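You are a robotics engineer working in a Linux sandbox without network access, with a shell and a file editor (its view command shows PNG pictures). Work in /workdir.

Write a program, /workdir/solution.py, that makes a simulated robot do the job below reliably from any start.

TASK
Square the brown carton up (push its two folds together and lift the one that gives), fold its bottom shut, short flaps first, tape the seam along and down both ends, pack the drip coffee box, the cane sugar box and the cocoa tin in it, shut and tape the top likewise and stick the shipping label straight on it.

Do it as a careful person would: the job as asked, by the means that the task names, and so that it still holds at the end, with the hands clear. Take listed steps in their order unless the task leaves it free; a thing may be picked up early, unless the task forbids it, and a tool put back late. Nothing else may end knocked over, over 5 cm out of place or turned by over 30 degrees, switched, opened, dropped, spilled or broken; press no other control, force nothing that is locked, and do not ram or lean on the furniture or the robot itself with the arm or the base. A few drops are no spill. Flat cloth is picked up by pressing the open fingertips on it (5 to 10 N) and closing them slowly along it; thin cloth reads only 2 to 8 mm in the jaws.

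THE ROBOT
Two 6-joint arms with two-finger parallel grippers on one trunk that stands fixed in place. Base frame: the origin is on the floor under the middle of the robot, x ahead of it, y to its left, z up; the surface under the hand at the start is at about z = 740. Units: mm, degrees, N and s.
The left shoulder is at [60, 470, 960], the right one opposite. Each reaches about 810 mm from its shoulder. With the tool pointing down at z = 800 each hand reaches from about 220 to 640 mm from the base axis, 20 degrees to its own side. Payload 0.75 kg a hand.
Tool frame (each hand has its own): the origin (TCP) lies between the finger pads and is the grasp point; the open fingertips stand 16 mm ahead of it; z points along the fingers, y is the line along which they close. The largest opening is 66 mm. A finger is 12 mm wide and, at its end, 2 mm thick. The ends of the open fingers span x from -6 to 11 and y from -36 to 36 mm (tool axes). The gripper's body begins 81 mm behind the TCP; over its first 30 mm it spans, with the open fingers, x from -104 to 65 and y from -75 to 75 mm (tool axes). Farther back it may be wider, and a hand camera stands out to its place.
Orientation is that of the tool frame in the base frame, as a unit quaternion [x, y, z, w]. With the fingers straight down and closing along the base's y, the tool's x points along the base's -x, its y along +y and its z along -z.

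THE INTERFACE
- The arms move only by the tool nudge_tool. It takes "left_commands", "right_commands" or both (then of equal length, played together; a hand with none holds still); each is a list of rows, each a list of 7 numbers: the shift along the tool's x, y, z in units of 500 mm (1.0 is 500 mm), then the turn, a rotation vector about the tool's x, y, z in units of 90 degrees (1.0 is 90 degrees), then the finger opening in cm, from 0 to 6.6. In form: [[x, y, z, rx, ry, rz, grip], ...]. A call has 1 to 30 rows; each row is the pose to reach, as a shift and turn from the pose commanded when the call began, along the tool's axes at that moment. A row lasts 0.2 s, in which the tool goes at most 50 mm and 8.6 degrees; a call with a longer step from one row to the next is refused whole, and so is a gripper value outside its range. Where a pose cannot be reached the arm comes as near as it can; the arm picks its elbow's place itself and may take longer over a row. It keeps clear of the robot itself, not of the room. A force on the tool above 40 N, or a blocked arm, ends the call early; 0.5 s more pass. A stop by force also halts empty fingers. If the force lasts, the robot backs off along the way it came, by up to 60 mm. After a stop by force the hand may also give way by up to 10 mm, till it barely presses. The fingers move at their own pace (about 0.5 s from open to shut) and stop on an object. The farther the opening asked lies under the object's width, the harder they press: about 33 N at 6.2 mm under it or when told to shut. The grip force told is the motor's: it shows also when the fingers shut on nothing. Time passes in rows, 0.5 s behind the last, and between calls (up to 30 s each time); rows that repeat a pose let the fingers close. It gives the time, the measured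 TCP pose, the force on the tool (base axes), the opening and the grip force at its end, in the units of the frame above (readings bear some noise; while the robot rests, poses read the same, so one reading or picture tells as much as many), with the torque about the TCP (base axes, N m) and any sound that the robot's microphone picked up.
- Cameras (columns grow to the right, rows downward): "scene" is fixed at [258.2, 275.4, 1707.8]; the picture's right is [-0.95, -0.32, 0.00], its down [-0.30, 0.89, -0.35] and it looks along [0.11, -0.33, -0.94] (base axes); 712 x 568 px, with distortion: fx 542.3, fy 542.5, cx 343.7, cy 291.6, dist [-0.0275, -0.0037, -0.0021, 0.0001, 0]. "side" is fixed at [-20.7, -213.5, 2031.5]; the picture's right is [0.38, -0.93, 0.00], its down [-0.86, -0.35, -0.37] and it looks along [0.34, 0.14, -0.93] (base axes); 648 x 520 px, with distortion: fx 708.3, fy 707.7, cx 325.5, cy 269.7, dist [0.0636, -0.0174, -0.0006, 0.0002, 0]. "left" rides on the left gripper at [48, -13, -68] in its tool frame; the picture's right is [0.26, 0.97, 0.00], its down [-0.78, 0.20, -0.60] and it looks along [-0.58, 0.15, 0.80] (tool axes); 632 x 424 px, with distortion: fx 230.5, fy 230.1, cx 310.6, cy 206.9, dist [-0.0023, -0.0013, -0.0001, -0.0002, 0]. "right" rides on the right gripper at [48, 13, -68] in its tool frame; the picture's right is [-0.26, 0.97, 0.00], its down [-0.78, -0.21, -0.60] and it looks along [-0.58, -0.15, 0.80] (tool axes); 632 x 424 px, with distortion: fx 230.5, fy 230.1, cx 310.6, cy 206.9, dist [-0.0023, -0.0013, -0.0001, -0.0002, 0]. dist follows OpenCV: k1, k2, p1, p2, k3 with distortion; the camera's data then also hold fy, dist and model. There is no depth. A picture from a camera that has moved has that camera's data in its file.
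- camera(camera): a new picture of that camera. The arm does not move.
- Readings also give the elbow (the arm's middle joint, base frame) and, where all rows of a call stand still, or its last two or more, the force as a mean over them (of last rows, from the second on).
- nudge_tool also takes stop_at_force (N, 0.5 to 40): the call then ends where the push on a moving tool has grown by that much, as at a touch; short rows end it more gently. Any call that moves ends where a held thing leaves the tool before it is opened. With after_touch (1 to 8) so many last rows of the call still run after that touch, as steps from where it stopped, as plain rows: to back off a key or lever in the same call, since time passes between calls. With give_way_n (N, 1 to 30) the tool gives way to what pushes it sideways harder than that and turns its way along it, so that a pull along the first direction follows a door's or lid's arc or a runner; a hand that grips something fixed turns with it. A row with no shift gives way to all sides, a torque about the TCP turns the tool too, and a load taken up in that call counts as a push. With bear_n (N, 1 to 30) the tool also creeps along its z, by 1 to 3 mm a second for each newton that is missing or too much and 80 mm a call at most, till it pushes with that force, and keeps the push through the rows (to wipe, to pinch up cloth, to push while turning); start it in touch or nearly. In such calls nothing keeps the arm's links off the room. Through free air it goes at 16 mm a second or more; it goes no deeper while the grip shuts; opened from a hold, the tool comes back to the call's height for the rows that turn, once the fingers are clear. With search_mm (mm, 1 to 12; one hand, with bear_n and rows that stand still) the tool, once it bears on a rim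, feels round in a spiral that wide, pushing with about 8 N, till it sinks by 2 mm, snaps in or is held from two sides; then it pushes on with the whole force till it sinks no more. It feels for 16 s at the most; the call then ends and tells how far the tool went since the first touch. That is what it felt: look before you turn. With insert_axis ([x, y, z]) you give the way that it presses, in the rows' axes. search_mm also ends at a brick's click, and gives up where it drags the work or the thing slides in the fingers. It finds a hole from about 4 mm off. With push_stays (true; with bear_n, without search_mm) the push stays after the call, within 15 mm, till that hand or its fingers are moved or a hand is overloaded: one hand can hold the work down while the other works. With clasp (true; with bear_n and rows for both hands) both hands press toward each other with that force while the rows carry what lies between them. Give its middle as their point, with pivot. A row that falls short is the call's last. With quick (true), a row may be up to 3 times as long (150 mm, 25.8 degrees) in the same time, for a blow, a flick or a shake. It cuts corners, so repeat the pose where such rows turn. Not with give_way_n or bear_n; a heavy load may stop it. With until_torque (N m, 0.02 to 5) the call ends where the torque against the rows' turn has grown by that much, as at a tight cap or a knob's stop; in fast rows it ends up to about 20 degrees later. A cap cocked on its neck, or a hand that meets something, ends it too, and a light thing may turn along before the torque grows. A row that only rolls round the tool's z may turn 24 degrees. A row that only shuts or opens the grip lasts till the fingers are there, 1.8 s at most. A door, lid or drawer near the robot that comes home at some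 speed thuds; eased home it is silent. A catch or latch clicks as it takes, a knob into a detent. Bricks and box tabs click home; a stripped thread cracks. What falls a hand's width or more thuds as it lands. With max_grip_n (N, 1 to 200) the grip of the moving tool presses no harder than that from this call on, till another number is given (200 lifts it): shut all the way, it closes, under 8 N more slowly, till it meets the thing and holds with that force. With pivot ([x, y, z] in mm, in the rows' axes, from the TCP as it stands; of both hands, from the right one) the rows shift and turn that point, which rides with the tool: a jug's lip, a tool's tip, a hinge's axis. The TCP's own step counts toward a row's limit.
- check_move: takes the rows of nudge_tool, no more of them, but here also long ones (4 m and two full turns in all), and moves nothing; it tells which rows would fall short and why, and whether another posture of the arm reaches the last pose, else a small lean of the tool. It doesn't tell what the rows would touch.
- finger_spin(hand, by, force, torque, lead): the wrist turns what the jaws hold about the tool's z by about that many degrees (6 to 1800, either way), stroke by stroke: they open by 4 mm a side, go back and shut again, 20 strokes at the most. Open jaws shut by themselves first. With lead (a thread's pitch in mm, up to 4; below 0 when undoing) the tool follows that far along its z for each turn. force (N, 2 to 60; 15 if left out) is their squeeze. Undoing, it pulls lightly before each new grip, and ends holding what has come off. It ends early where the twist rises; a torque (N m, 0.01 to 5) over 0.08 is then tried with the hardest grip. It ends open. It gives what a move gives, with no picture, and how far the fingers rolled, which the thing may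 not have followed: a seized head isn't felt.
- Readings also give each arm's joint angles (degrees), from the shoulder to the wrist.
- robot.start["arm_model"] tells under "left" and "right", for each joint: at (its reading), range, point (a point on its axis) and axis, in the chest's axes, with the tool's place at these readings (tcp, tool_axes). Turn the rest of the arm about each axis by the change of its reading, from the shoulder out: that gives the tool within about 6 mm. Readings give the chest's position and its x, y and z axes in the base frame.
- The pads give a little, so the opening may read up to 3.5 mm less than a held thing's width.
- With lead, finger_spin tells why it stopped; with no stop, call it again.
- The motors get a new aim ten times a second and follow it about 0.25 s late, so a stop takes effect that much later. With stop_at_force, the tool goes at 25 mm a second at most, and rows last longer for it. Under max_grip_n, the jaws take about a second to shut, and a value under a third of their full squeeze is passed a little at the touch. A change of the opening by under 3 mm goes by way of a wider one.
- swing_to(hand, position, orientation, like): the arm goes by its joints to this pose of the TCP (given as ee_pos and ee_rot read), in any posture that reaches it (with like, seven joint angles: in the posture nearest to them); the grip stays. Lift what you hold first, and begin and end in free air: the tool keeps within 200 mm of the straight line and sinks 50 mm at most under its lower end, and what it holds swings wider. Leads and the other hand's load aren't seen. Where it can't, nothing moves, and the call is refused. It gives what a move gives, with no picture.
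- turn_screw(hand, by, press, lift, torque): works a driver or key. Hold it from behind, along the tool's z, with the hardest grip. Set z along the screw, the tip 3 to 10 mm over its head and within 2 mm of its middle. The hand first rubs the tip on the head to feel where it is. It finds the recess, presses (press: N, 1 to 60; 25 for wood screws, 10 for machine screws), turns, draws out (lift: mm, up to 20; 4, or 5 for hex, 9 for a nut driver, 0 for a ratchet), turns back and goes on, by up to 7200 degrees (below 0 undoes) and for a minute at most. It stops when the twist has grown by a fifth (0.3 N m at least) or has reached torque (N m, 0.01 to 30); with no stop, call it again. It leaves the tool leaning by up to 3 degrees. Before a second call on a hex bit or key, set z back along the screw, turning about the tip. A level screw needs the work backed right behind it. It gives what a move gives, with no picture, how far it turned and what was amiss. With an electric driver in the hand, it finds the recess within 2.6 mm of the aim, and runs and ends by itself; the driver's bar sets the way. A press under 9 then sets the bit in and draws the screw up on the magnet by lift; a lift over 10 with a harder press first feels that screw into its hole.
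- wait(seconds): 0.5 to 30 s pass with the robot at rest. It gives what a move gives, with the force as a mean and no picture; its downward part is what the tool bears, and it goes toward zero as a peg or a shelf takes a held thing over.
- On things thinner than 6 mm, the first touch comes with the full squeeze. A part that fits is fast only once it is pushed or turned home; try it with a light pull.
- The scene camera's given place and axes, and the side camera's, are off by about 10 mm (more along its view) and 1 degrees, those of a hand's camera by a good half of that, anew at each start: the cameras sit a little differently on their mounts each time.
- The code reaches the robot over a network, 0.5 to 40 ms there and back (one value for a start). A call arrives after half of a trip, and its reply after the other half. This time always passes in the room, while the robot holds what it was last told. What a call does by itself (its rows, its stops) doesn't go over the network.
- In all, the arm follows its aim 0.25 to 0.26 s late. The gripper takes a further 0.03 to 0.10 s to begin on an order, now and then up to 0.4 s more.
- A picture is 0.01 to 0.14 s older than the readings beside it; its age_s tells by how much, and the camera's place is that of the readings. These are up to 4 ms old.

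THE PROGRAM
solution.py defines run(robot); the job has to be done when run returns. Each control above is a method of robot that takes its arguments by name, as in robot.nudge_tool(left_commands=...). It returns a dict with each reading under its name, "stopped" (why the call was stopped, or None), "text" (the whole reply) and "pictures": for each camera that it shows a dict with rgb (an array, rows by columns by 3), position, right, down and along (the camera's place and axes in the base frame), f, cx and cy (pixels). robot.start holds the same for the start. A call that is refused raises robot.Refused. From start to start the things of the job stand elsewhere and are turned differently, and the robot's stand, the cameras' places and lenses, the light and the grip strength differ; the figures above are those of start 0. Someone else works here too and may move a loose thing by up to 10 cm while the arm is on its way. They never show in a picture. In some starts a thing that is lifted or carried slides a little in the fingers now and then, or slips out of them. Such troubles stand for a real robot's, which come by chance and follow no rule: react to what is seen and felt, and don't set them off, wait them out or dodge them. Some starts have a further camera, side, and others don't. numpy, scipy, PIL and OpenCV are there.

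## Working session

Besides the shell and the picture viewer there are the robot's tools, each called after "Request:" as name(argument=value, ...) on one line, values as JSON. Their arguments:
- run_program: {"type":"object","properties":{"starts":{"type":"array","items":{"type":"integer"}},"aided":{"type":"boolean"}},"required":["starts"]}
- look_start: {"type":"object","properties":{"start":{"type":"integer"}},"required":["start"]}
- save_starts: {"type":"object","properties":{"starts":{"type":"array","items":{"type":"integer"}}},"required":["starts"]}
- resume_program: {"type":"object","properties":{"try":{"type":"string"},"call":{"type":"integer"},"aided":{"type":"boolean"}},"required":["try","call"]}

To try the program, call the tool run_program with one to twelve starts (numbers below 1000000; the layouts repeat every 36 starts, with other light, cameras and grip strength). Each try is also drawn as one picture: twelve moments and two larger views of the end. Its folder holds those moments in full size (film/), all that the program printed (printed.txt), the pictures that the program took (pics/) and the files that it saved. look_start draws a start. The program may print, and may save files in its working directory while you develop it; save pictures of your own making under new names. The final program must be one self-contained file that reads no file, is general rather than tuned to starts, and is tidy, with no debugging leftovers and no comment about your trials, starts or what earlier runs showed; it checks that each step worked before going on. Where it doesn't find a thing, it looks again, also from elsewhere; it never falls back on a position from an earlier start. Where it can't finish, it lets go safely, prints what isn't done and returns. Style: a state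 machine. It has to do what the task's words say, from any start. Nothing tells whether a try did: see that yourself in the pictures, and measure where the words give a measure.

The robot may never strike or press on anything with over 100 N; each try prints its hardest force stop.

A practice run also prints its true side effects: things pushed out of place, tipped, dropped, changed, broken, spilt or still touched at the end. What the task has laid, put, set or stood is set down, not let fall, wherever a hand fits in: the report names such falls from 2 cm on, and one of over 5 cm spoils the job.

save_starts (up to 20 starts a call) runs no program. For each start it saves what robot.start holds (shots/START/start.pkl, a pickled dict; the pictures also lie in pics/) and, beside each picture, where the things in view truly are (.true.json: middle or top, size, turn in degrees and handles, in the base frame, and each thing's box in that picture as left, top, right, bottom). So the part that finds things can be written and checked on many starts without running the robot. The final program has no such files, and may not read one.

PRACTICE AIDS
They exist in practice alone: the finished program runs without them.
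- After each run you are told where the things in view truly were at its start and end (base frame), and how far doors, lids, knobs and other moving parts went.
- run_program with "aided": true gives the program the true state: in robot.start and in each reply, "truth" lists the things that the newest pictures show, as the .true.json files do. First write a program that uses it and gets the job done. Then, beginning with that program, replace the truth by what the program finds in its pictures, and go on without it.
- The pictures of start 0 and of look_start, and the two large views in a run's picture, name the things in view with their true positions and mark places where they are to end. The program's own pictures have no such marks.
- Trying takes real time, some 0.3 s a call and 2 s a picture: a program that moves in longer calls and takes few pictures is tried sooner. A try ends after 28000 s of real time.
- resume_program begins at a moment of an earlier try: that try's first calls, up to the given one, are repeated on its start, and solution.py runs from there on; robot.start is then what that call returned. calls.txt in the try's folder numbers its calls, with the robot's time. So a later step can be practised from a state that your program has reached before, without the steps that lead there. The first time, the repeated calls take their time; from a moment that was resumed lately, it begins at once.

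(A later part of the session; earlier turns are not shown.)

```bash
cd /workdir; ls; wc -l src/*.py solution.py; cat src/i_job.py
```

```text
__pycache__
dev
pics
runs
shots
solution.py
src
start0
tools
view
   122 src/a_math.py
   409 src/b_arm.py
   228 src/c_vision.py
   144 src/d_shapes.py
   144 src/e_eyes.py
   223 src/f_folding.py
   326 src/g_taping.py
   144 src/h_goods.py
   718 src/i_job.py
  2458 solution.py
  4916 total
# ----------------------------------------------------------------------------------------------- the job

WORK_HEADING = -56
AWAY_FROM_FEEDER = vec(365, -105, WORK_HEADING)
STRAIGHT, SPLAYED, FOLDED, SHUT = (0, 0, 0, 0), (-31, -31, -24, -24), (78, 78, 52, 52), (90, 90, 90, 90)
TRIES, SETBACKS = 4, 5

# Where each good goes along the carton, the hand's pitch for it, its grip off the middle and its slant coming down:
# the two boxes lie on each other in one half, the tin stands in the other half.
PACKING = {COFFEE: (-42, 85, 28, 14), SUGAR: (-42, 85, 28, 14), TIN: (55, 70, 0, -8)}
SWINGS = {COFFEE: (0, 180), SUGAR: (0, 180), TIN: (0, 35, -35, 70, -70)}

# The state to go on with after a setback; the others are simply tried again.
AFTER_SETBACK = {"square": "find_carton", "stand_up": "find_carton", "shut": "check_flaps", "hold": "check_flaps",
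                 "check_flaps": "find_carton", "tape": "check_gun", "turn_over": "check_turn",
                 "pack": "check_packing", "stick_label": "check_label", "check_label": "stick_label"}
AFTER_GIVING_UP = {"check_gun": "check_tape"}   # giving up any other state ends the job


class Scene:
    """Where the things were last seen, and how to find them again."""

    def __init__(self, hands, eyes):
        self.hands, self.eyes = hands, eyes
        self.carton = vec(420, -150, -90)       # place and heading
        self.on_flaps, self.flaps = True, STRAIGHT
        self.outline, self.offsets = None, []   # the carton's last sighting, and the fixed camera's glances at it
        self.goods = {name: Block(430, 130, 0, *good.size[:2], TABLE + good.size[2]) for name, good in GOODS.items()}
        self.label, self.gun = Frame(520, 190, 0), Frame(390, -550, 10)   # the gun's frame is its handle's

    @property
    def middle(self):
        return ON_FLAPS if self.on_flaps else ON_BOTTOM

    @property
    def creases(self):
        """The standing carton's frame at the height of the upper short flaps' creases."""
        return Frame(*self.carton, self.middle + SHORT_CREASE)

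    @property
    def top(self):
        return Frame(*self.carton, self.middle + 52.5)

    def see_shape(self, what, guesses, height, arms):
        """Find the carton in one of the shapes guessed, each with its further unknowns; returns those as seen."""
        def seek(pictures):
            return best_of(find(shape, np.r_[self.carton, unknowns], pictures, 280) for shape, unknowns in guesses)

        self.outline = self.eyes.locate(what, seek, vec(*self.carton[:2], height), 410, arms, 0.7)
        self.carton = self.outline.x[:3].copy()
        return self.outline.x[3:]

    def see_flat(self):
        self.see_shape("flat carton", [(FLAT_CARTON, [])], TABLE, [self.hands.right])
        self.hands.blocks["carton"] = Block(*self.carton, 362, 253, TABLE + 12)
        return Frame(*self.carton)

    def see_tube(self):
        """Find the opened carton; returns the angle between its walls."""
        self.hands.blocks["carton"] = Block(*self.carton, 230, 253, TABLE + 157)
        return self.see_shape("opened carton", [(TUBE, [90])], TABLE + 80, self.hands.arms)[0]

    def see_carton(self, arms=None):
        """Find the standing carton and how its flaps lean."""
        self.block_carton()
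        guess = standing_carton(self.on_flaps), [0, *self.flaps, *[0] * 4 * self.on_flaps]
        x = self.see_shape("carton", [guess], self.middle + 15, arms or self.hands.arms)
        self.carton[2] += x[0] / 2
        self.flaps = np.minimum(x[1:5], 90)
        self.block_carton()
        return self.creases

    def block_carton(self):
        outward = FLAP * max(0, -cos_sin(min(self.flaps))[1])
        top = self.middle + LONG_CREASE + FLAP * max(cos_sin(angle)[0] for angle in self.flaps)
        self.hands.blocks["carton"] = Block(*self.carton, *2 * (vec(OUTER_LENGTH, OUTER_WIDTH) + outward), top)

    def glance(self):
        """How far the fixed camera shows the carton from its last sighting; None if it does not show it well."""
        (shape, x), picture = self.outline[:2], self.eyes.overview()
        stiff = shape._replace(spread=np.r_[shape.spread[:3], np.full(len(x) - 3, 0.2)])
        sighting = find(stiff, x, [picture], 170)
        if sighting.quality < 0.6 or abs(wrap(sighting.x[2] - x[2], 180)) > 45:
            return None
        shown, meant = (shape.hulls(place)[0].mean(0) for place in (sighting.x, x))
        return (picture.on_plane(picture.project(shown[None], sighting.nudges[0])[0], shown[2]) - meant)[:2]

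    def still_there(self):
        """Just before the hands touch the carton: see that nobody has moved it. The fixed camera has an error of its
        own, so only an offset unlike all earlier ones counts."""
        if (offset := self.glance()) is not None:
            unlike = min((norm(offset - earlier) for earlier in self.offsets), default=0)
            self.offsets.append(offset)
            if unlike > 22:
                raise Setback("the carton has been moved")

    def see_tape(self):
        """Look along the seam from both ends; returns each of the tape's spots' contrast to the card."""
        shape, x = self.outline[:2]
        contrast = np.full(len(TAPE_SPOTS), -1.0)
        for views in SEAM_VIEWS:
            for arm, view in zip(self.hands.arms, views):
                picture = self.eyes.look(arm, self.creases.at(z=-20), 370, view)
                if picture and (sighting := fit(shape, x, [picture])).quality > 0.6:
                    top = Frame(*sighting.x[:3], self.middle + 52)
                    contrast = np.maximum(contrast, tape_contrast(picture, top, sighting.nudges[0]))
            if contrast.min() > TAPE_CONTRAST:
                break
        return contrast

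    def seek_good(self, name, pictures, within=350):
        """Seek a good on either side, with some doubt about the side that it did not lie on last."""
        good, sightings = self.goods[name], []
        length, width, height = *2 * good.half, good.top - TABLE
        for size, doubt in (((length, width, height), 0), ((length, height, width), 0.12)):
            sighting = find(good_shape(name, size), vec(*good.origin[:2], good.heading), pictures, within)
            sightings.append(sighting._replace(quality=sighting.quality - doubt))
        return best_of(sightings)

    def see_good(self, name, sighting=None, enough=0.8):
        if sighting is None or sighting.quality < enough:
            sighting = self.eyes.locate(name, lambda pictures: self.seek_good(name, pictures),
                                        self.goods[name].at(z=TABLE + 20), 280, [self.hands.left])
        length, width, height = np.ptp(sighting.shape.hulls(NONE)[0], axis=0).round()
        self.goods[name] = self.hands.blocks[name] = Block(*sighting.x, length, width, TABLE + height)

    def in_carton(self, name):
        """Look into the open carton: whether enough of a good's colour shows there."""
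        box, (colour, (length, width, _)) = self.creases, GOODS[name]
        opening = box.place(cuboid(range(-99, 100, 2), range(-69, 70, 2), (0,)))
        for view in (VIEWS[3], VIEWS[0], VIEWS[4]):
            picture = self.eyes.look(self.hands.left, box.origin, 270, view)
            if picture and 4 * picture.sample(picture.mask(colour), opening).sum() > 0.25 * length * width:
                return True
        return False

    def seek_label(self, pictures, expected, height, within, check=None):
        return best_of(find(rigid(colour, LABEL, height, 180), vec(*expected.origin[:2], expected.heading), pictures,
                            within, check) for colour in ("white", "light"))

    def see_label(self, picture=None):
        def seek(pictures):
            return self.seek_label(pictures, self.label, LABEL_HEIGHT, 260, on_feeder)

        if picture is None or (sighting := seek([picture])).quality < 0.8:
            sighting = self.eyes.locate("label", seek, self.label.at(z=LABEL_HEIGHT), 280, [self.hands.left])
        self.label = Frame(*sighting.x[:2], wrap(sighting.x[2], 180))
        self.hands.blocks["feeder"] = Block(*self.label.at(21)[:2], self.label.heading, 142, 120, LABEL_HEIGHT)

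    def label_still_there(self):
        self.still_there()
        sighting = self.seek_label([self.eyes.snap(self.hands.left)], self.label, LABEL_HEIGHT, 130, on_feeder)
        if sighting.quality > 0.6 and norm(sighting.x[:2] - self.label.origin[:2]) > 12:
            raise Setback("the label has been moved")

    def place_gun(self, x):
        self.gun = Frame(*x)
        self.hands.blocks["gun"] = Block(*self.gun.at(89, 17)[:2], self.gun.heading, 307, 110, TABLE + 58)

    def see_gun(self, picture=None):
        def seek(pictures):
            return find(LYING_GUN, vec(*self.gun.origin[:2], self.gun.heading), pictures, 600)

        if picture is None or (sighting := seek([picture])).quality < 0.7:
            sighting = self.eyes.locate("tape gun", seek, self.gun.at(60, 12, GUN_HEIGHT), 300, [self.hands.right], 0.7)
        self.place_gun(sighting.x)

    def see_gun_pose(self):
        """Find the gun however it has come to rest; returns how."""
        def seek(pictures):
            for (shape, check), enough in zip(GUN_POSES.values(), (0.8, 0.65, 0.65)):
                sighting = find(shape, vec(*self.gun.origin[:2], self.gun.heading), pictures, 450, check)
                if sighting.quality > enough:
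                    break
            roll = Frame(*sighting.x, GUN_HEIGHT).place(GUN_RED[1] - GUN_HANDLE)
            in_view = pictures[0].sample(pictures[0].value > 45, roll).mean() > 0.85
            return sighting if in_view else sighting._replace(quality=min(sighting.quality, 0.45))

        sighting = self.eyes.locate("tape gun", seek, self.gun.at(70, 17, GUN_HEIGHT), 385, [self.hands.right])
        self.place_gun(sighting.x)
        return next(pose for pose, (shape, _) in GUN_POSES.items() if shape is sighting.shape)


class Job:
    """The state machine. Each state is a method that looks, acts, checks, and returns the name of the next state."""

    def __init__(self, robot):
        self.hands = Hands(robot)
        self.eyes = Eyes(self.hands)
        self.scene = Scene(self.hands, self.eyes)
        self.state = "calibrate"
        self.setbacks = Counter()
        self.todo = ["squaring the carton", "shutting the bottom", "taping the bottom",
                     *(f"packing the {name}" for name in GOODS), "shutting the top", "taping the top", "the label"]
        self.flat_place = self.bottom_place = self.pack_place = None
        self.gun_home = self.gun_rest = self.gun_way = None   # its place, the hand's pose there, and the way up
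        self.gun_out, self.strip, self.bare = False, None, None

    def run(self):
        while self.state:
            self.advance()
        self.clear_hands()
        if undone := self.todo + ["putting the tape gun back"] * self.gun_out:
            print("Not done:", ", ".join(undone))

    def advance(self):
        try:
            self.state = getattr(self, self.state)()
        except (Setback, self.hands.robot.Refused) as setback:
            print(f"{self.state}: {setback}")
            again = AFTER_SETBACK.get(self.state, self.state)
            self.state = again if self.may_repeat(self.state) else AFTER_GIVING_UP.get(self.state)
            self.clear_hands()
            if any(arm.holding for arm in self.hands.arms):
                self.state = None

    def repeats(self, what):
        """How often something was repeated since the last step got done."""
        return self.setbacks[what, len(self.todo)]

    def may_repeat(self, what, times=SETBACKS):
        self.setbacks[what, len(self.todo)] += 1
        return self.repeats(what) <= times

    def done(self, step):
        if step in self.todo:
            self.todo.remove(step)

    @property
    def side(self):
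        return "bottom" if self.scene.on_flaps else "top"

    def clear_hands(self):
        """Back out, put down what is held and go to rest, as far as that can be done."""
        hands = self.hands
        for step in (self.put_gun_back, self.back_out, self.put_good_down, self.rest_free_hands) * 2:
            for arm in hands.arms:
                if hands.gap(arm) < 8:
                    arm.holding = None
            try:
                step()
            except (Setback, hands.robot.Refused) as setback:
                print("clearing the hands:", setback)

    def rest_free_hands(self):
        for arm in self.hands.arms:
            if not arm.holding:
                self.hands.rest(arm)

    def back_out(self):
        hands = self.hands
        low = [arm for arm in hands.arms
               if arm.holding in GOODS or not arm.holding and hands.clearance(arm, arm.q) < 20]
        if low:
            ways = {arm: arm.goal.pushing(NONE) for arm in low}
            back = {arm: pose.shifted(-25 * pose.R[:, 2]) for arm, pose in ways.items()}
            hands.move(**{arm.name: [ways[arm], back[arm], back[arm].shifted(90 * Z)] for arm in low}, step=12)

    # ---- getting ready

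    def calibrate(self):
        for arm in self.hands.arms:
            self.hands.rest(arm)
        self.scene.see_flat()
        self.hands.rest(self.hands.right)
        self.scene.outline = self.eyes.calibrate(self.scene.carton)
        self.scene.carton = self.scene.outline.x.copy()
        self.scene.still_there()
        return "survey"

    def survey(self):
        """Find the other things, and choose places for the work that keep clear of the feeder and the gun."""
        scene = self.scene
        picture = self.eyes.look(self.hands.left, vec(440, 150, TABLE), 430, VIEWS[0])
        for name in GOODS:
            scene.see_good(name, scene.seek_good(name, [picture]))
            self.eyes.bare |= scene.goods[name].beside(self.eyes.cells) < 20
        scene.see_label(picture)
        self.eyes.look(self.hands.left, vec(400, 300, TABLE), 400, VIEWS[3])
        scene.see_gun()
        self.gun_home = scene.gun
        self.flat_place = self.free_place(385, -115, 100, (-85, -75, -95), [(0, 430, 310), (-10, 640, 190)])
        self.bottom_place = self.free_place(378, -55, 60, (WORK_HEADING,), [(0, 290, 230)])
        self.pack_place = self.free_place(375, -20, 30, (WORK_HEADING,), [(0, 270, 210)])
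        self.pack_place[2] += ramp(self.pack_place[1], (-50, 0), (-20, 6))   # keeps the far end in the gun's reach
        return "clear_table"

    def free_place(self, x, y, leeway, headings, footprints):
        """A place near x, y where the footprints (shift along, length, width) are free."""
        def merit(place):
            blocks = [Block(*Frame(*place).at(u)[:2], place[2], length, width) for u, length, width in footprints]
< truncated lines 315-414 >
...rom close by, take it and set it down on the frame that target() gives."""
        hands, scene = self.hands, self.scene
        arm.tip = TIP
        for _ in range(TRIES):
            if scene.goods[name].gap(hands.blocks["feeder"]) < 0:
                hands.rest(hands.right)
                self.pull_clear(name)
            before = scene.goods[name]
            hands.rest(hands.other(arm))
            path = hands.enter(arm, self.carry_paths(arm, name, ways, target()), ("carton", name))
            hands.move_one(arm, path[1], step=25)
            sighting = scene.seek_good(name, [self.eyes.snap(arm)], 130)
            if sighting.quality > 0.5 and norm(sighting.x[:2] - before.origin[:2]) < 15:
                break
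            hands.move_one(arm, path[0], step=25)
            hands.rest(hands.right)
            scene.see_good(name, sighting)
        else:
            raise Setback(f"the {name} does not stay where it was seen")
        scene.see_good(name, sighting, 0.5)
        good = scene.goods[name]
        way = min(ways, key=lambda way: arm.goal.steps_to(carry_path(arm, good, target(), way)[1], 20, 6))
        pick_up(hands, arm, name, carry_path(arm, good, target(), way), 2 * good.half[1])
        del hands.blocks[name]
        if look_at_target:
            look_at_target()
        set_down(hands, arm, carry_path(arm, good, target(), way), 2 * good.half[1])

    def put_good_down(self):
        """Set a good that is still in a hand down on a free spot."""
        hands = self.hands
        for arm, free_spot in zip(hands.arms, (self.bare_spot, self.middle_spot)):
            if (name := arm.holding) in GOODS:
                spot, pitch = free_spot(name), -math.degrees(math.asin(arm.goal.R[2, 2]))
                target = Frame(*spot.origin[:2], spot.heading, TABLE)
                path = carry_path(arm, spot, target, Way(pitch, 0, 0, 0, 0, TABLE + 202))
                hands.move_one(arm, arm.goal.shifted(max(0, path[6].p[2] - arm.goal.p[2]) * Z))
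                set_down(hands, arm, path, 2 * spot.half[1])
                self.scene.goods[name] = hands.blocks[name] = spot

    def lay_out(self):
        """Drag the flat carton to where both hands reach its folds."""
        self.hands.rest(self.hands.left)
        for _ in range(TRIES):
            flat = self.scene.see_flat()
            miss = self.scene.carton - self.flat_place
            if norm(miss[:2]) < 18 and abs(miss[2]) < 7:
                return "square"
            drag_flat(self.hands, flat, Frame(*self.flat_place))
        raise Setback("the flat carton does not go to its place")

    # ---- squaring and standing up

    def square(self):
        flat = Frame(*self.scene.carton)
        crease = spring_open(self.hands, flat, self.scene.still_there)
        self.scene.carton = vec(*flat.at(-63)[:2], flat.heading)
        bend_over(self.hands, crease, flat.heading, 14)
        return "stand_up"

    def stand_up(self):
        """Turn the squared carton onto its top flaps."""
        angle = self.scene.see_tube()
        tube = Frame(*self.scene.carton)
        if angle < 80:
            bend_over(self.hands, tube.at(105, 0, TABLE + 2.5), tube.heading, angle)
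            raise Setback("the carton had sprung back")
        self.done("squaring the carton")
        start, end = tube.at(75 * cos_sin(angle)[0])[:2], self.bottom_place
        keys = [(*start, TABLE + 88, tube.heading, 0, 21), (*start, TABLE + 183, tube.heading, 0, 7),
                (*(start + end[:2]) / 2, TABLE + 175, (tube.heading + end[2]) / 2, -45, 0),
                (*end[:2], ON_FLAPS + 50, end[2], -90, 3.5), (*end[:2], ON_FLAPS - 1, end[2], -90, 7)]
        plans = plan_clasp(self.hands, [(keys, (45,)), (keys, (-45,))])
        if min(plan.room for plan in plans) < -1 and self.may_repeat("shifting", 2):
            self.shift_carton(self.free_place(385, -55, 60, (-88,), [(0, 250, 290)]), TABLE + 88)
            return "stand_up"
        clasp_and_carry(self.hands, plans, self.scene.still_there)
        self.scene.carton, self.scene.flaps = end.copy(), STRAIGHT
        return "shut"

    def find_carton(self):
        """See how the carton lies after a setback, and go on from there."""
        scene = self.scene
        if "shutting the bottom" not in self.todo:
            return "check_flaps"
        self.hands.blocks["carton"] = Block(*scene.carton, 330, 330, TABLE + 255)
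        guesses = [(FLAT_CARTON, []), (TUBE, [90]), (TUBE, [50]), (standing_carton(True), [0, *scene.flaps, *STRAIGHT])]
        scene.see_shape("carton", guesses, TABLE + 80, self.hands.arms)
        if scene.outline.shape is FLAT_CARTON:
            return "lay_out"
        return "stand_up" if scene.outline.shape is TUBE else "check_flaps"

    def shift_carton(self, place, height):
        """Carry the carton, as it is, to another place, holding it at some height."""
        start = self.scene.carton
        keys = [(x, y, height + z, heading, 0, 25)
                for (x, y, heading), z in ((start, 0), (start, 15), (place, 15), (place, -1))]
        clasp_and_carry(self.hands, plan_clasp(self.hands, [(keys, (0, 180))]), self.scene.still_there)
        self.scene.carton = place.copy()

    def at_work_place(self):
        """Look at the standing carton, and carry it back to its place if it has strayed; less is let pass where the
        state has met setbacks."""
        scene, place = self.scene, self.bottom_place if self.scene.on_flaps else self.pack_place
        mm, degrees = (15, 6) if self.repeats(self.state) + self.repeats("taping") > 1 else (40, 15)
        for _ in range(2):
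            box = scene.see_carton()
            miss = scene.carton - place
            if norm(miss[:2]) < mm and abs(miss[2]) < degrees and reaches_far_end(self.hands.right, box):
                return box
            self.shift_carton(place, scene.middle)
        return scene.see_carton()

    # ---- shutting and taping

    def shut(self):
        box = self.at_work_place()
        fold_flaps(self.hands, box, self.scene.flaps, 114 if self.scene.on_flaps else 104, self.scene.still_there)
        self.scene.flaps = FOLDED
        return "check_flaps"

    def check_flaps(self):
        """The long flaps have to lie over the short ones; if not, they are opened and folded again."""
        self.at_work_place()
        long_flaps = self.scene.flaps[2:]
        if min(long_flaps) > 25:
            self.bare = np.ones(len(TAPE_SPOTS), bool)
            return "hold"
        if not self.may_repeat("folding", 3):
            return None
        return "splay" if max(long_flaps) > 8 else "shut"

    def hold(self):
        hands, scene = self.hands, self.scene
        hold_shut(hands, scene.creases)
        scene.flaps = SHUT
        scene.see_carton([hands.right])
        if hands.tip(hands.left)[2] > scene.creases.origin[2] + 19:
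            raise Setback("the flaps do not go down")
        self.done(f"shutting the {self.side}")
        return "tape"

    def take_gun(self):
        """Returns the grip on it."""
        hands, scene, arm = self.hands, self.scene, self.hands.right

        def approach():
            lifts = [gun_lift(scene.gun, twist, x) for twist in (0, 7, 14, 21, 28) for x in (520, 545)]
            return hands.enter(arm, [[lift[0].shifted(130 * Z).opened(OPEN), lift[0].shifted(30 * Z).opened(46), *lift]
                                     for lift in lifts], ("gun",))

        arm.tip = TIP
        for _ in range(TRIES):
            approach()
            before = scene.gun.origin
            scene.see_gun(self.eyes.snap(arm))
            if norm(scene.gun.origin - before) < 20:
                break
        _, above, *lift = approach()
        hands.move(right=above)
        hands.move(right=lift[0].shifted(3 * Z).opened(above.grip), step=6)
        hands.feel_down(arm)
        if hands.tip(arm)[2] > TABLE + 15:
            raise Setback("a finger has landed on the gun")
        lift = [pose.shifted((hands.tip(arm)[2] - TABLE) * Z) for pose in lift]
        hands.move(right=lift[0].opened(above.grip), rows=3)
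        grip_handle(hands)
        if not self.gun_rest:
            self.gun_home, self.gun_rest = scene.gun, lift[0]
        arm.holding, self.gun_way, self.gun_out = "gun", lift[1:2], True
        hands.move(right=lift[1], step=15)
        grip = shifted_grip(GUN_GRIP, measure_grip(self.eyes, GUN_GRIP, vec(8, 4, 1, 2)) * (1, 1, 0, 0))
        self.gun_way = lift[1:]
        hands.move(right=lift[2:-2])
        bear_gun(arm, GUN_GRIP)
        hands.move(right=lift[-2:], step=15)
        return grip

    def put_gun_back(self):
        hands, arm = self.hands, self.hands.right
        if arm.holding == "gun":
            way = self.gun_way[::-1]
            if self.strip:
                self.strip.leave()
            hands.move(right=way[0], step=30)
            hands.move(right=way[:2], step=15)
            arm.load, arm.tip = None, TIP
            hands.move(right=[*way[2:], self.gun_rest], step=15)
            arm.holding = None
            hands.grip(arm, 46)
            hands.move(right=arm.goal.shifted(130 * Z), step=30)
        arm.load = self.strip = None

    def tape(self):
        hands = self.hands
        self.strip = TapeRun(self.eyes, self.scene.creases, self.take_gun(), self.bare)
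        self.strip.up_the_end()
        self.strip.along_the_seam()
        self.strip.down_the_end()
        self.put_gun_back()
        hands.move(left=hands.left.goal.pushing(NONE).shifted(70 * Z))
        return "check_gun"

    def check_gun(self):
        """The gun has to lie as it was found; one that has slipped from the fingers is laid back."""
        pose = self.scene.see_gun_pose()
        gun, home = self.scene.gun, self.gun_home
        self.gun_out = bool(pose != "hub up" or norm(gun.at(90) - home.at(90)) > 45
                            or abs(wrap(gun.heading - home.heading)) > 25)
        if not self.gun_out or not self.may_repeat("laying the gun back"):
            return "check_tape"
        if pose == "on edge":
            tip_gun_over(self.hands, gun)
        else:
            rehang_gun(self.hands, gun, home, pose == "hub down")
            self.scene.gun = home
        return "check_gun"

    def check_tape(self):
        """Tape again while there are gaps."""
        self.at_work_place()
        if min(self.scene.flaps[2:]) < 75:
            return "check_flaps" if self.may_repeat("taping", 3) else None
        contrast = self.scene.see_tape()
        self.bare = (contrast >= 0) & (contrast < TAPE_CONTRAST)
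        if not self.bare.any():
            self.done(f"taping the {self.side}")
        elif self.may_repeat("taping", 3):
            return "hold"
        elif self.bare.sum() > 3:
            return None
        return "turn_over" if self.scene.on_flaps else "stick_label"

    # ---- packing

    def turn_over(self):
        scene = self.scene
        (*start, heading), end = scene.carton, self.pack_place
        near_feeder = Block(*end[:2], -65, 230, 320).gap(self.hands.blocks["feeder"]) < 0
        high, rolls = ON_FLAPS + (110 if near_feeder else 55), (0, 20, -20, 45, -45, 135, -135, 160, -160, 180)
        options = [([(*start, ON_FLAPS, heading, 0, pitch), (*(start + end[:2]) / 2, high, -65, 0, 10),
                     (*end[:2], high, -65, way, 10), (*end[:2], ON_BOTTOM + 1, end[2], way, 25)], rolls)
                   for way in (180, -180) for pitch in (15, 28)]
        clasp_and_carry(self.hands, plan_clasp(self.hands, options), scene.still_there)
        scene.carton, scene.on_flaps, scene.flaps = end.copy(), False, STRAIGHT
        return "splay"

    def check_turn(self):
        """After a setback in turning the carton over, see whether its taped side is still up."""
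        scene = self.scene
        self.hands.blocks["carton"] = Block(*scene.carton, 330, 330, TABLE + 180)
        scene.see_shape("carton", [(standing_carton(True), [0, *SHUT, *STRAIGHT])], TABLE + 80, self.hands.arms)
        if scene.see_tape()[3:-3].max() > 2 * TAPE_CONTRAST:
            return "turn_over"
        scene.on_flaps, scene.flaps = False, STRAIGHT
        return "splay"

    @property
    def unpacked(self):
        return [name for name in GOODS if f"packing the {name}" in self.todo]

    def splay(self):
        box = self.at_work_place()
        splay_flaps(self.hands, box, self.scene.flaps, self.scene.still_there)
        self.scene.flaps = SPLAYED
        return "pack" if self.unpacked and not self.scene.on_flaps else "shut"

    def pack(self):
        hands, scene, name = self.hands, self.scene, self.unpacked[0]
        u, pitch, off_centre, slant = PACKING[name]
        floor = 7 + (scene.goods[COFFEE].top if name == SUGAR else TABLE)
        ways = [Way(pitch, swing, 0, off_centre, slant, TABLE + 202) for swing in SWINGS[name]]

        def target():
            return Frame(*scene.creases.at(u)[:2], scene.carton[2], floor)

        def look_at_target():
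            scene.see_carton([hands.right])
            hands.rest(hands.right)

        awkward = (self.repeats("pack") > 1 + self.repeats("parking") or self.in_the_way(name, 15)
                   or self.room_to_carry(hands.left, name, ways, target(), 6) < 1
                   or self.room_to_carry(hands.left, name, ways, target()) < -5)
        if awkward and self.may_repeat("parking", 3):
            self.park(name)
            return "pack"
        self.carry(hands.left, name, ways, target, look_at_target)
        return "check_packing"

    def check_packing(self):
        name = self.unpacked[0]
        if self.scene.in_carton(name):
            self.hands.blocks.pop(name, None)
            self.done(f"packing the {name}")
        else:
            self.scene.see_good(name)
            if not self.may_repeat("packing"):
                return None
        return "pack" if self.unpacked else "shut"

    # ---- the label

    def stick_label(self):
        def see_top():
            scene.see_carton([hands.right])
            return scene.top

        hands, scene = self.hands, self.scene
        scene.see_label()
        if hands.plan(hands.left, label_paths(scene.label, scene.top), ("feeder",)).room < -2:
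            self.pack_place = AWAY_FROM_FEEDER
            self.at_work_place()
        lay_label(hands, label_paths(scene.label, scene.top), scene.label_still_there, see_top)
        return "check_label"

    def check_label(self):
        scene = self.scene
        box = self.at_work_place()
        meant, height = Frame(*box.at(0, LABEL_SIDE)[:2], box.heading), ON_BOTTOM + 53
        x = self.eyes.locate("label on the carton", lambda pictures: scene.seek_label(pictures, meant, height, 70),
                             meant.at(z=height), 260, [self.hands.left], 0.7).x
        if abs(x[2] - box.heading) < 8:
            self.done("the label")
        return None


def run(robot):
    Job(robot).run()
```

```bash
cd /workdir; cat src/f_folding.py; cat tools/v.py; cat tools/b.sh
```

```text
# ------------------------------------------------------------------------------- handling the carton

def drag_flat(hands, start, end):
    """Drag the flat carton over the table under the right hand's fingertips."""
    arm, twist, down = hands.right, wrap(end.heading - start.heading, 180), -10 * Z
    places = [start.origin, end.origin]
    if norm(end.origin - start.origin) < 4 * abs(twist):
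        places.insert(1, (start.origin + end.origin) / 2 + start.v * np.sign(400 - start.origin[0] or 1) * 35)
    drags = [3 * unit(b - a) for a, b in itertools.pairwise(places)]

    def path(pitch):
        def on(k, height, push=NONE):
            heading = heading_of((start.origin + end.origin) / 2 - arm.shoulder) + twist * (k / len(drags) - 0.5)
            return arm.pose(places[k] + (TABLE + 10 + height) * Z, pitch, heading, 0, OPEN, push, LOWER_EDGE)

        last = len(drags)
        dragging = [on(k + j, 0, drag + down) for k, drag in enumerate(drags) for j in (0, 1)]
        return [on(0, 90), on(0, 12), on(0, 0, down), *dragging, on(last, 0, down), on(last, 12), on(last, 90)]

    arm.tip = LOWER_EDGE
    poses = hands.enter(arm, [path(pitch) for pitch in (80, 65, 50, 38, 28)])
    for leg, step in ((poses[:2], 20), (poses[2:-1], 9), (poses[-1:], 20)):
        hands.move(right=leg, step=step)


def spring_open(hands, flat, arrived):
    """Push the flat carton's two folds together and lift the right one. Returns the crease that stays on the table."""
    left, right = hands.arms
    u = flat.u

    def at_folds(left_u, left_z, right_u, right_z, push=0):
        return (left.pose(flat.at(left_u, 0, left_z), 68, flat.heading, 0, 0, push * (u - Z / 5), LOWER_EDGE),
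                right.pose(flat.at(right_u, 0, right_z), 58, flat.heading + 180, 0, 0, -push * u, LOWER_EDGE))

    left.tip = right.tip = LOWER_EDGE
    for arm, over, down in zip(hands.arms, at_folds(-194, 830, 200, 830), at_folds(-194, 752, 200, 752)):
        hands.enter(arm, [[over, down]])
    arrived()
    hands.move(*at_folds(-194, 752, 200, 752))
    hands.feel_down(left, right)
    low, high = hands.tip(left)[2] - 3, hands.tip(right)[2] + 1.5
    hands.move(*at_folds(-194, low, 200, high))
    hands.move(*at_folds(-186, low, 180, high), step=6)
    near, far = ((hands.tip(arm) - flat.origin) @ u for arm in hands.arms)
    hands.move(*at_folds(near, low, far, high, 21))
    hands.move(*at_folds(near, low, far - 4, high + 24, 21), step=4)
    if (hands.tip(right) - hands.tip(left)) @ u < 335:
        raise Setback("a fingertip slipped off a fold")
    return flat.at(34, 0, low + 5.5)


def bend_over(hands, crease, heading, start):
    """With a fingertip at each fold, open the carton far past square, so that it springs back to square."""
    left, right = hands.arms
    u, most = toward(heading), 135

    def squeeze(angle, lift, left_pitch, right_pitch, push):
        (ca, sa), (cb, sb) = cos_sin(lift), cos_sin(angle - lift)
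        a, b = crease + 210 * (sa * Z - ca * u), crease + 150 * (sb * Z + cb * u)
        along, outside = unit(b - a), 1 + min(angle, 90) / 30
        return (left.pose(a - outside * along, left_pitch, heading, 0, 0, push * along, UPPER_EDGE),
                right.pose(b + outside * along, right_pitch, heading + 180, 0, 0, -push * along, UPPER_EDGE))

    left.tip = right.tip = UPPER_EDGE
    there = [squeeze(t, ramp(t, (50, 0), (most, 40)), ramp(t, (15, 68), (60, 45), (most, 15)),
                     ramp(t, (30, 58), (most, 30)), ramp(t, (10, 17), (25, 12), (45, 10), (90, 5), (most, 4)))
             for t in np.arange(start + 4, most + 1, 4)]
    back = [squeeze(t, ramp(t, (94, 0), (most, 40)), ramp(t, (100, 42), (most, 15)), 30, ramp(t, (90, 0), (most, 4)))
            for t in range(most - 4, 89, -4)]
    if start > 20:
        for arm, pose, side in zip(hands.arms, there[0], (-u, u)):
            outside = pose.pushing(NONE).shifted(20 * side + 4 * Z)
            hands.enter(arm, [[outside.shifted(90 * Z), outside]])
        hands.move(*(arm.goal.shifted(-90 * Z) for arm in hands.arms))
        hands.move(*there[0], step=6)
    for first in range(0, len(there), 5):
        hands.move(*zip(*there[first:first + 5]), step=30)
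    hands.wait(5)
    hands.move(*zip(*back), step=30)
    hands.move(left.goal.pushing(NONE).shifted(25 * Z - 40 * u), right.goal.pushing(NONE).shifted(50 * u), step=10)
    hands.move(left.goal.shifted(130 * Z - 30 * u), right.goal.shifted(60 * Z + 30 * u), step=30)


def clasp_path(arm, keys, roll):
    """One hand's way while the carton is carried between the open fingertips of both. A key holds the carton's
    middle (x, y, z), its heading, how far it is turned about its length, and the hand's pitch."""
    side, held = -arm.sign, []
    for *middle, heading, turned, pitch in [keys[0], *between(keys, lambda d: max(norm(d[:3]) / 20, *abs(d[3:]) / 5))]:
        inward, co = side * toward(heading), cos_sin(side * turned + roll)[0]
        R = pitched(heading_of(inward), 0, side * turned + roll) @ turn(pitch * co / max(co * co, 0.5) * Y)
        held.append(Pose(vec(*middle) - 111 * inward - R @ TIP, R, OPEN, 13 * inward))
    (first, into), (last, out) = ((pose.pushing(NONE), unit(pose.push)) for pose in (held[0], held[-1]))
    return [first.shifted(70 * Z - 32 * into), first.shifted(-30 * into), first, *held,
            last, last.shifted(-25 * out), last.shifted(200 * Z - 35 * out)]


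def plan_clasp(hands, options):
    """Both hands' plans for the best option; an option holds the keys and the rolls that the hands may begin with."""
    return max(([hands.plan(arm, [clasp_path(arm, keys, roll) for roll in rolls]) for arm in hands.arms]
                for keys, rolls in options), key=lambda pair: min(plan.merit for plan in pair))


def clasp_and_carry(hands, plans, arrived):
    """Carry the carton by its end walls."""
    hands.left.tip = hands.right.tip = TIP
    left, right = (hands.enter(arm, [plan.path] if plan.path else []) for arm, plan in zip(hands.arms, plans))
    arrived()
    for k in (1, 2, 3):
        hands.move(left[k], right[k], step=15)
        if max(hands.lag(arm)[2] for arm in hands.arms) > 20:
            raise Setback("a hand did not get down beside the carton")
    for first in range(4, len(left) - 3, 12):
        hands.move(left[first:min(first + 12, len(left) - 3)], right[first:min(first + 12, len(left) - 3)], step=30)
        if norm(hands.tip(hands.right) - hands.tip(hands.left)) < 185:
            raise Setback("the carton slipped from the hands")
    for k in (-3, -2, -1):
        hands.move(left[k], right[k], step=15 if k < -1 else 30)


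def both_ends(hands, box, script, arrived):
    """Let each hand work on its end of the carton. script(pose, end, flip) gives the legs of a hand's way, each with
    the time to wait after it; pose is the arm's, with its heading set; flip is the roll that the hand works at."""
    chosen = []
    for arm, end, heading in ((hands.left, -1, None), (hands.right, 1, box.heading + 168)):
        def pose(point, pitch, roll, grip, push=NONE, tip=TIP, arm=arm, heading=heading):
            return arm.pose(point, pitch, heading, roll, grip, push, tip)

        arm.tip = TIP
        scripts = [script(pose, end, flip) for flip in (0, 180)]
        paths = [[pose for leg, _ in legs for pose in leg] for legs in scripts]
        path = hands.enter(arm, paths)
        chosen.append(scripts[path is paths[1]])
    arrived()
    for (left, dwell), (right, _) in zip(*chosen):
        hands.move(left, right, step=15)
        if dwell:
            hands.wait(dwell)


def splay_flaps(hands, box, flaps, arrived):
    """Bend all four upper flaps outward; box is at the height of the short flaps' creases."""
    def script(pose, end, flip):
        def bend(out, half, pitches, leaning):
            def on(angle, off=0):
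                co, si = cos_sin(angle)
                normal = out * co + Z * si
                point = box.origin + out * (half - 56 * si) + Z * (6 + 56 * co) - normal * (4 + off)
                push = normal * np.clip(-angle / 8, 0, 3.5) * (off == 0)
                return pose(point, ramp(angle, (-55, pitches[0]), (0, pitches[1])), flip, 0, push)

            start = max(leaning, 0)
            above = on(start, 18).shifted(55 * Z)
            return [([above.shifted(20 * Z + 80 * end * box.u * (half == HALF_WIDTH)), above], 0),
                    ([on(start, 18), on(start)], 0),
                    ([on(t) for t in np.linspace(start, -55, 14)], 3),
                    ([on(-27, 3), on(-5, 12), on(-5, 12).shifted(70 * Z)], 0)]

        return (bend(-end * box.v, HALF_WIDTH, (62, 62), max(flaps[2:]))
                + bend(end * box.u, HALF_LENGTH, (58, 72), max(flaps[:2])))

    both_ends(hands, box, script, arrived)


def fold_flaps(hands, box, flaps, deepest, arrived):
    """Crease the short flaps in; then, with one finger holding a short flap down, roll the other finger over a long
    flap; then crease the long flaps. They spring back partly and hold the short ones under them."""
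    start, lane = min(*flaps[:2], 0), (68 if max(flaps[2:]) < -10 else 44)

    def script(pose, end, flip):
        out = -end * box.v

        def short(angle, off=0):
            co, si = cos_sin(angle)
            normal = end * box.u * co + Z * si
            return pose(box.at(end * (HALF_LENGTH - 48 * si), 0, 48 * co) + normal * (3 + off),
                        ramp(angle, (-30, 22), (0, 28), (90, 40), (114, 48)), flip, 40,
                        -normal * min(4, (angle - start) / 20) * (off == 0))

        def inner(u, z, roll, down=0, inward=0, v=25):
            return pose(box.at(end * u, -end * v, z), 31, flip + roll, OPEN, -down * Z - inward * out,
                        TIP + (34 if flip else -34) * Y)

        def pinch(u, inner_v, angle, radius, down, inward):
            co, si = cos_sin(angle)
            outer_v, outer_z = HALF_WIDTH - radius * si + 2 * co, 3.5 + radius * co + 2 * si
            across, up = outer_v - inner_v, (outer_z + 3) / cos_sin(31)[0]
            return pose(box.at(end * u, -end * (inner_v + outer_v) / 2, (outer_z - 3) / 2), 31,
                        flip + math.degrees(math.atan2(up, across)), min(math.hypot(across, up) - 3, OPEN),
                        -down * Z - inward * out)

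        def long(angle, off=0):
            co, si = cos_sin(angle)
            normal, radius = out * co + Z * si, ramp(angle, (30, 58), (90, 48))
            return pose(box.at(end * 25, -end * (HALF_WIDTH - radius * si), 3.5 + radius * co) + normal * (3 + off), 52,
                        flip, 0, -normal * ramp(angle, (25, 1), (60, 5.5), (90, 8)) * (off == 0))

        rolling = [inner(70, -3, roll, ramp(roll, (30, 2), (78, 3.5)), ramp(roll, (30, 0), (50, 2.8), (78, 3.6)))
                   for roll in np.linspace(21, 78, 11)]
        pinching = [pinch(*key) for key in between([(53, 25, 38, 64, 4, 3.6), (56, 22, 52, 60, 5, 3.3),
                                                    (58, 18, 66, 58, 5, 3)], lambda change: 3)]
        return [([short(start, 35).shifted(70 * Z), short(start, 35)], 0), ([short(start, 3)], 0),
                ([short(t) for t in np.linspace(start + 5, deepest, 14)], 4),
                ([short(t, 1) for t in (100, 90, 75, 60)], 0),
                ([pose(box.at(end * 140, 0, 50), 31, flip, OPEN), inner(150, 50, 10, v=lane)], 0),
                ([inner(70, 45, 10, v=lane - 2)], 0),
                ([inner(70, 20, 10, v=lane / 2 + 14), inner(70, -3, 15, 2, lane > 50)], 0),
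                (rolling[:5], 0), (rolling[5:], 0), (pinching[:3], 0), (pinching[3:], 8),
                ([inner(70, -3, 88, 2, 2)], 0), ([inner(100, 20, 85)], 0),
                ([inner(150, 55, 60), inner(150, 110, 0), long(25, 25).shifted(50 * Z)], 0), ([long(25, 18)], 0),
                ([long(t) for t in np.linspace(25, 90, 14)], 8), ([long(90, 20), long(90, 70)], 0)]

    both_ends(hands, box, script, arrived)


def hold_shut(hands, box):
    """Press both long flaps down, with one of the left hand's fingertips on each."""
    arm = hands.left
    arm.tip = TIP
    path = [arm.pose(box.at(-40, 0, z), 45, push=-push * Z) for z, push in ((85, 0), (35, 2), (8, 7))]
    for pose in hands.enter(arm, [path]):
        hands.move(left=pose, step=8)


import json,glob,pickle,sys,time,os
from PIL import Image
for f in sorted(glob.glob('/workdir/src/[a-h]_*.py')): exec(open(f).read())
np.set_printoptions(precision=1,suppress=True,linewidth=170)
sys.path.insert(0,'/workdir/tools'); from layout import things
def shot(f):
    d=json.load(open(f.replace('.png','.json'))); d['rgb']=np.array(Image.open(f).convert('RGB')); return d
def pic(f,slack=LOOSE_CAMERA_SLACK):
    d=shot(f); u,_,vt=np.linalg.svd(np.column_stack([d['right'],d['down'],d['along']])); return Picture(d,vec(*d['position']),u@vt,slack)
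def draw(p,shape,s,k=0,col=(0,255,0),im=None):
    im=np.clip(p.rgb-4,0,255).astype('u1')[...,::-1].copy() if im is None else im
    for q in p.silhouette(shape.hulls(s.x),None if s.nudges is None else s.nudges[k]): cv2.polylines(im,[(np.clip(q,-2000,2000)*16).round().astype('i4')],True,col,1,cv2.LINE_AA,4)
    return im
def sheet(ims,cols,scale=1,f='/workdir/view/m.png'):
    h=max(i.shape[0] for i in ims); w=max(i.shape[1] for i in ims); ims=[cv2.copyMakeBorder(i,0,h-i.shape[0],0,w-i.shape[1],0) for i in ims]; ims+=[ims[0]*0]*(-len(ims)%cols)
    cv2.imwrite(f,cv2.resize(np.vstack([np.hstack(ims[i:i+cols]) for i in range(0,len(ims),cols)]),None,fx=scale,fy=scale,interpolation=cv2.INTER_AREA))
def runpic(run,n):
    L,P=pickle.load(open(f'/workdir/runs/{run}/log.pkl','rb')); P={k:(p,R) for k,p,R in P}; ns=[k for k,name,_ in L if name=='camera']
    f=sorted(glob.glob(f'/workdir/runs/{run}/pics/*.png'),key=lambda f:int(os.path.basename(f).split('_')[0]))[ns.index(n)-len(ns)]
    p=Picture(shot(f),*P[n],CAMERA_SLACK); p.n=n; return p
def truth(run,n):
    T={}
    for k,_,r in pickle.load(open(f'/workdir/runs/{run}/log.pkl','rb'))[0]:
        t=r.get('truth') or []; t=t['things'] if isinstance(t,dict) else t
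        if k<=n: T.update({x['name']:x for x in t})
    return T
def runhands(run,n):
    """Hands with the calibration and the readings of call n"""
    L=pickle.load(open(f'/workdir/runs/{run}/log.pkl','rb'))[0]; r={}
    for k,_,x in L:
        if k<=n: r.update(x)
    h=Hands(type('R',(),dict(start=r))); f=sorted(glob.glob(f'/workdir/runs/{run}/state_*.pkl'),key=os.path.getmtime)[-1]
    for a,b in zip(h.arms,pickle.load(open(f,'rb'))[0][2]['hands'][1]): a.zero,a.mount=b[2]['zero'],b[2]['mount']
    return h
# tools/b.sh ['python settings']  -> solution.py with the harness;  tools/b.sh final -> without
cd /workdir; if [ "$1" = final ]; then cat src/*.py > solution.py; else (cat src/*.py dev/harness.py; echo "$1") > solution.py; fi; python3 -m py_compile solution.py
```

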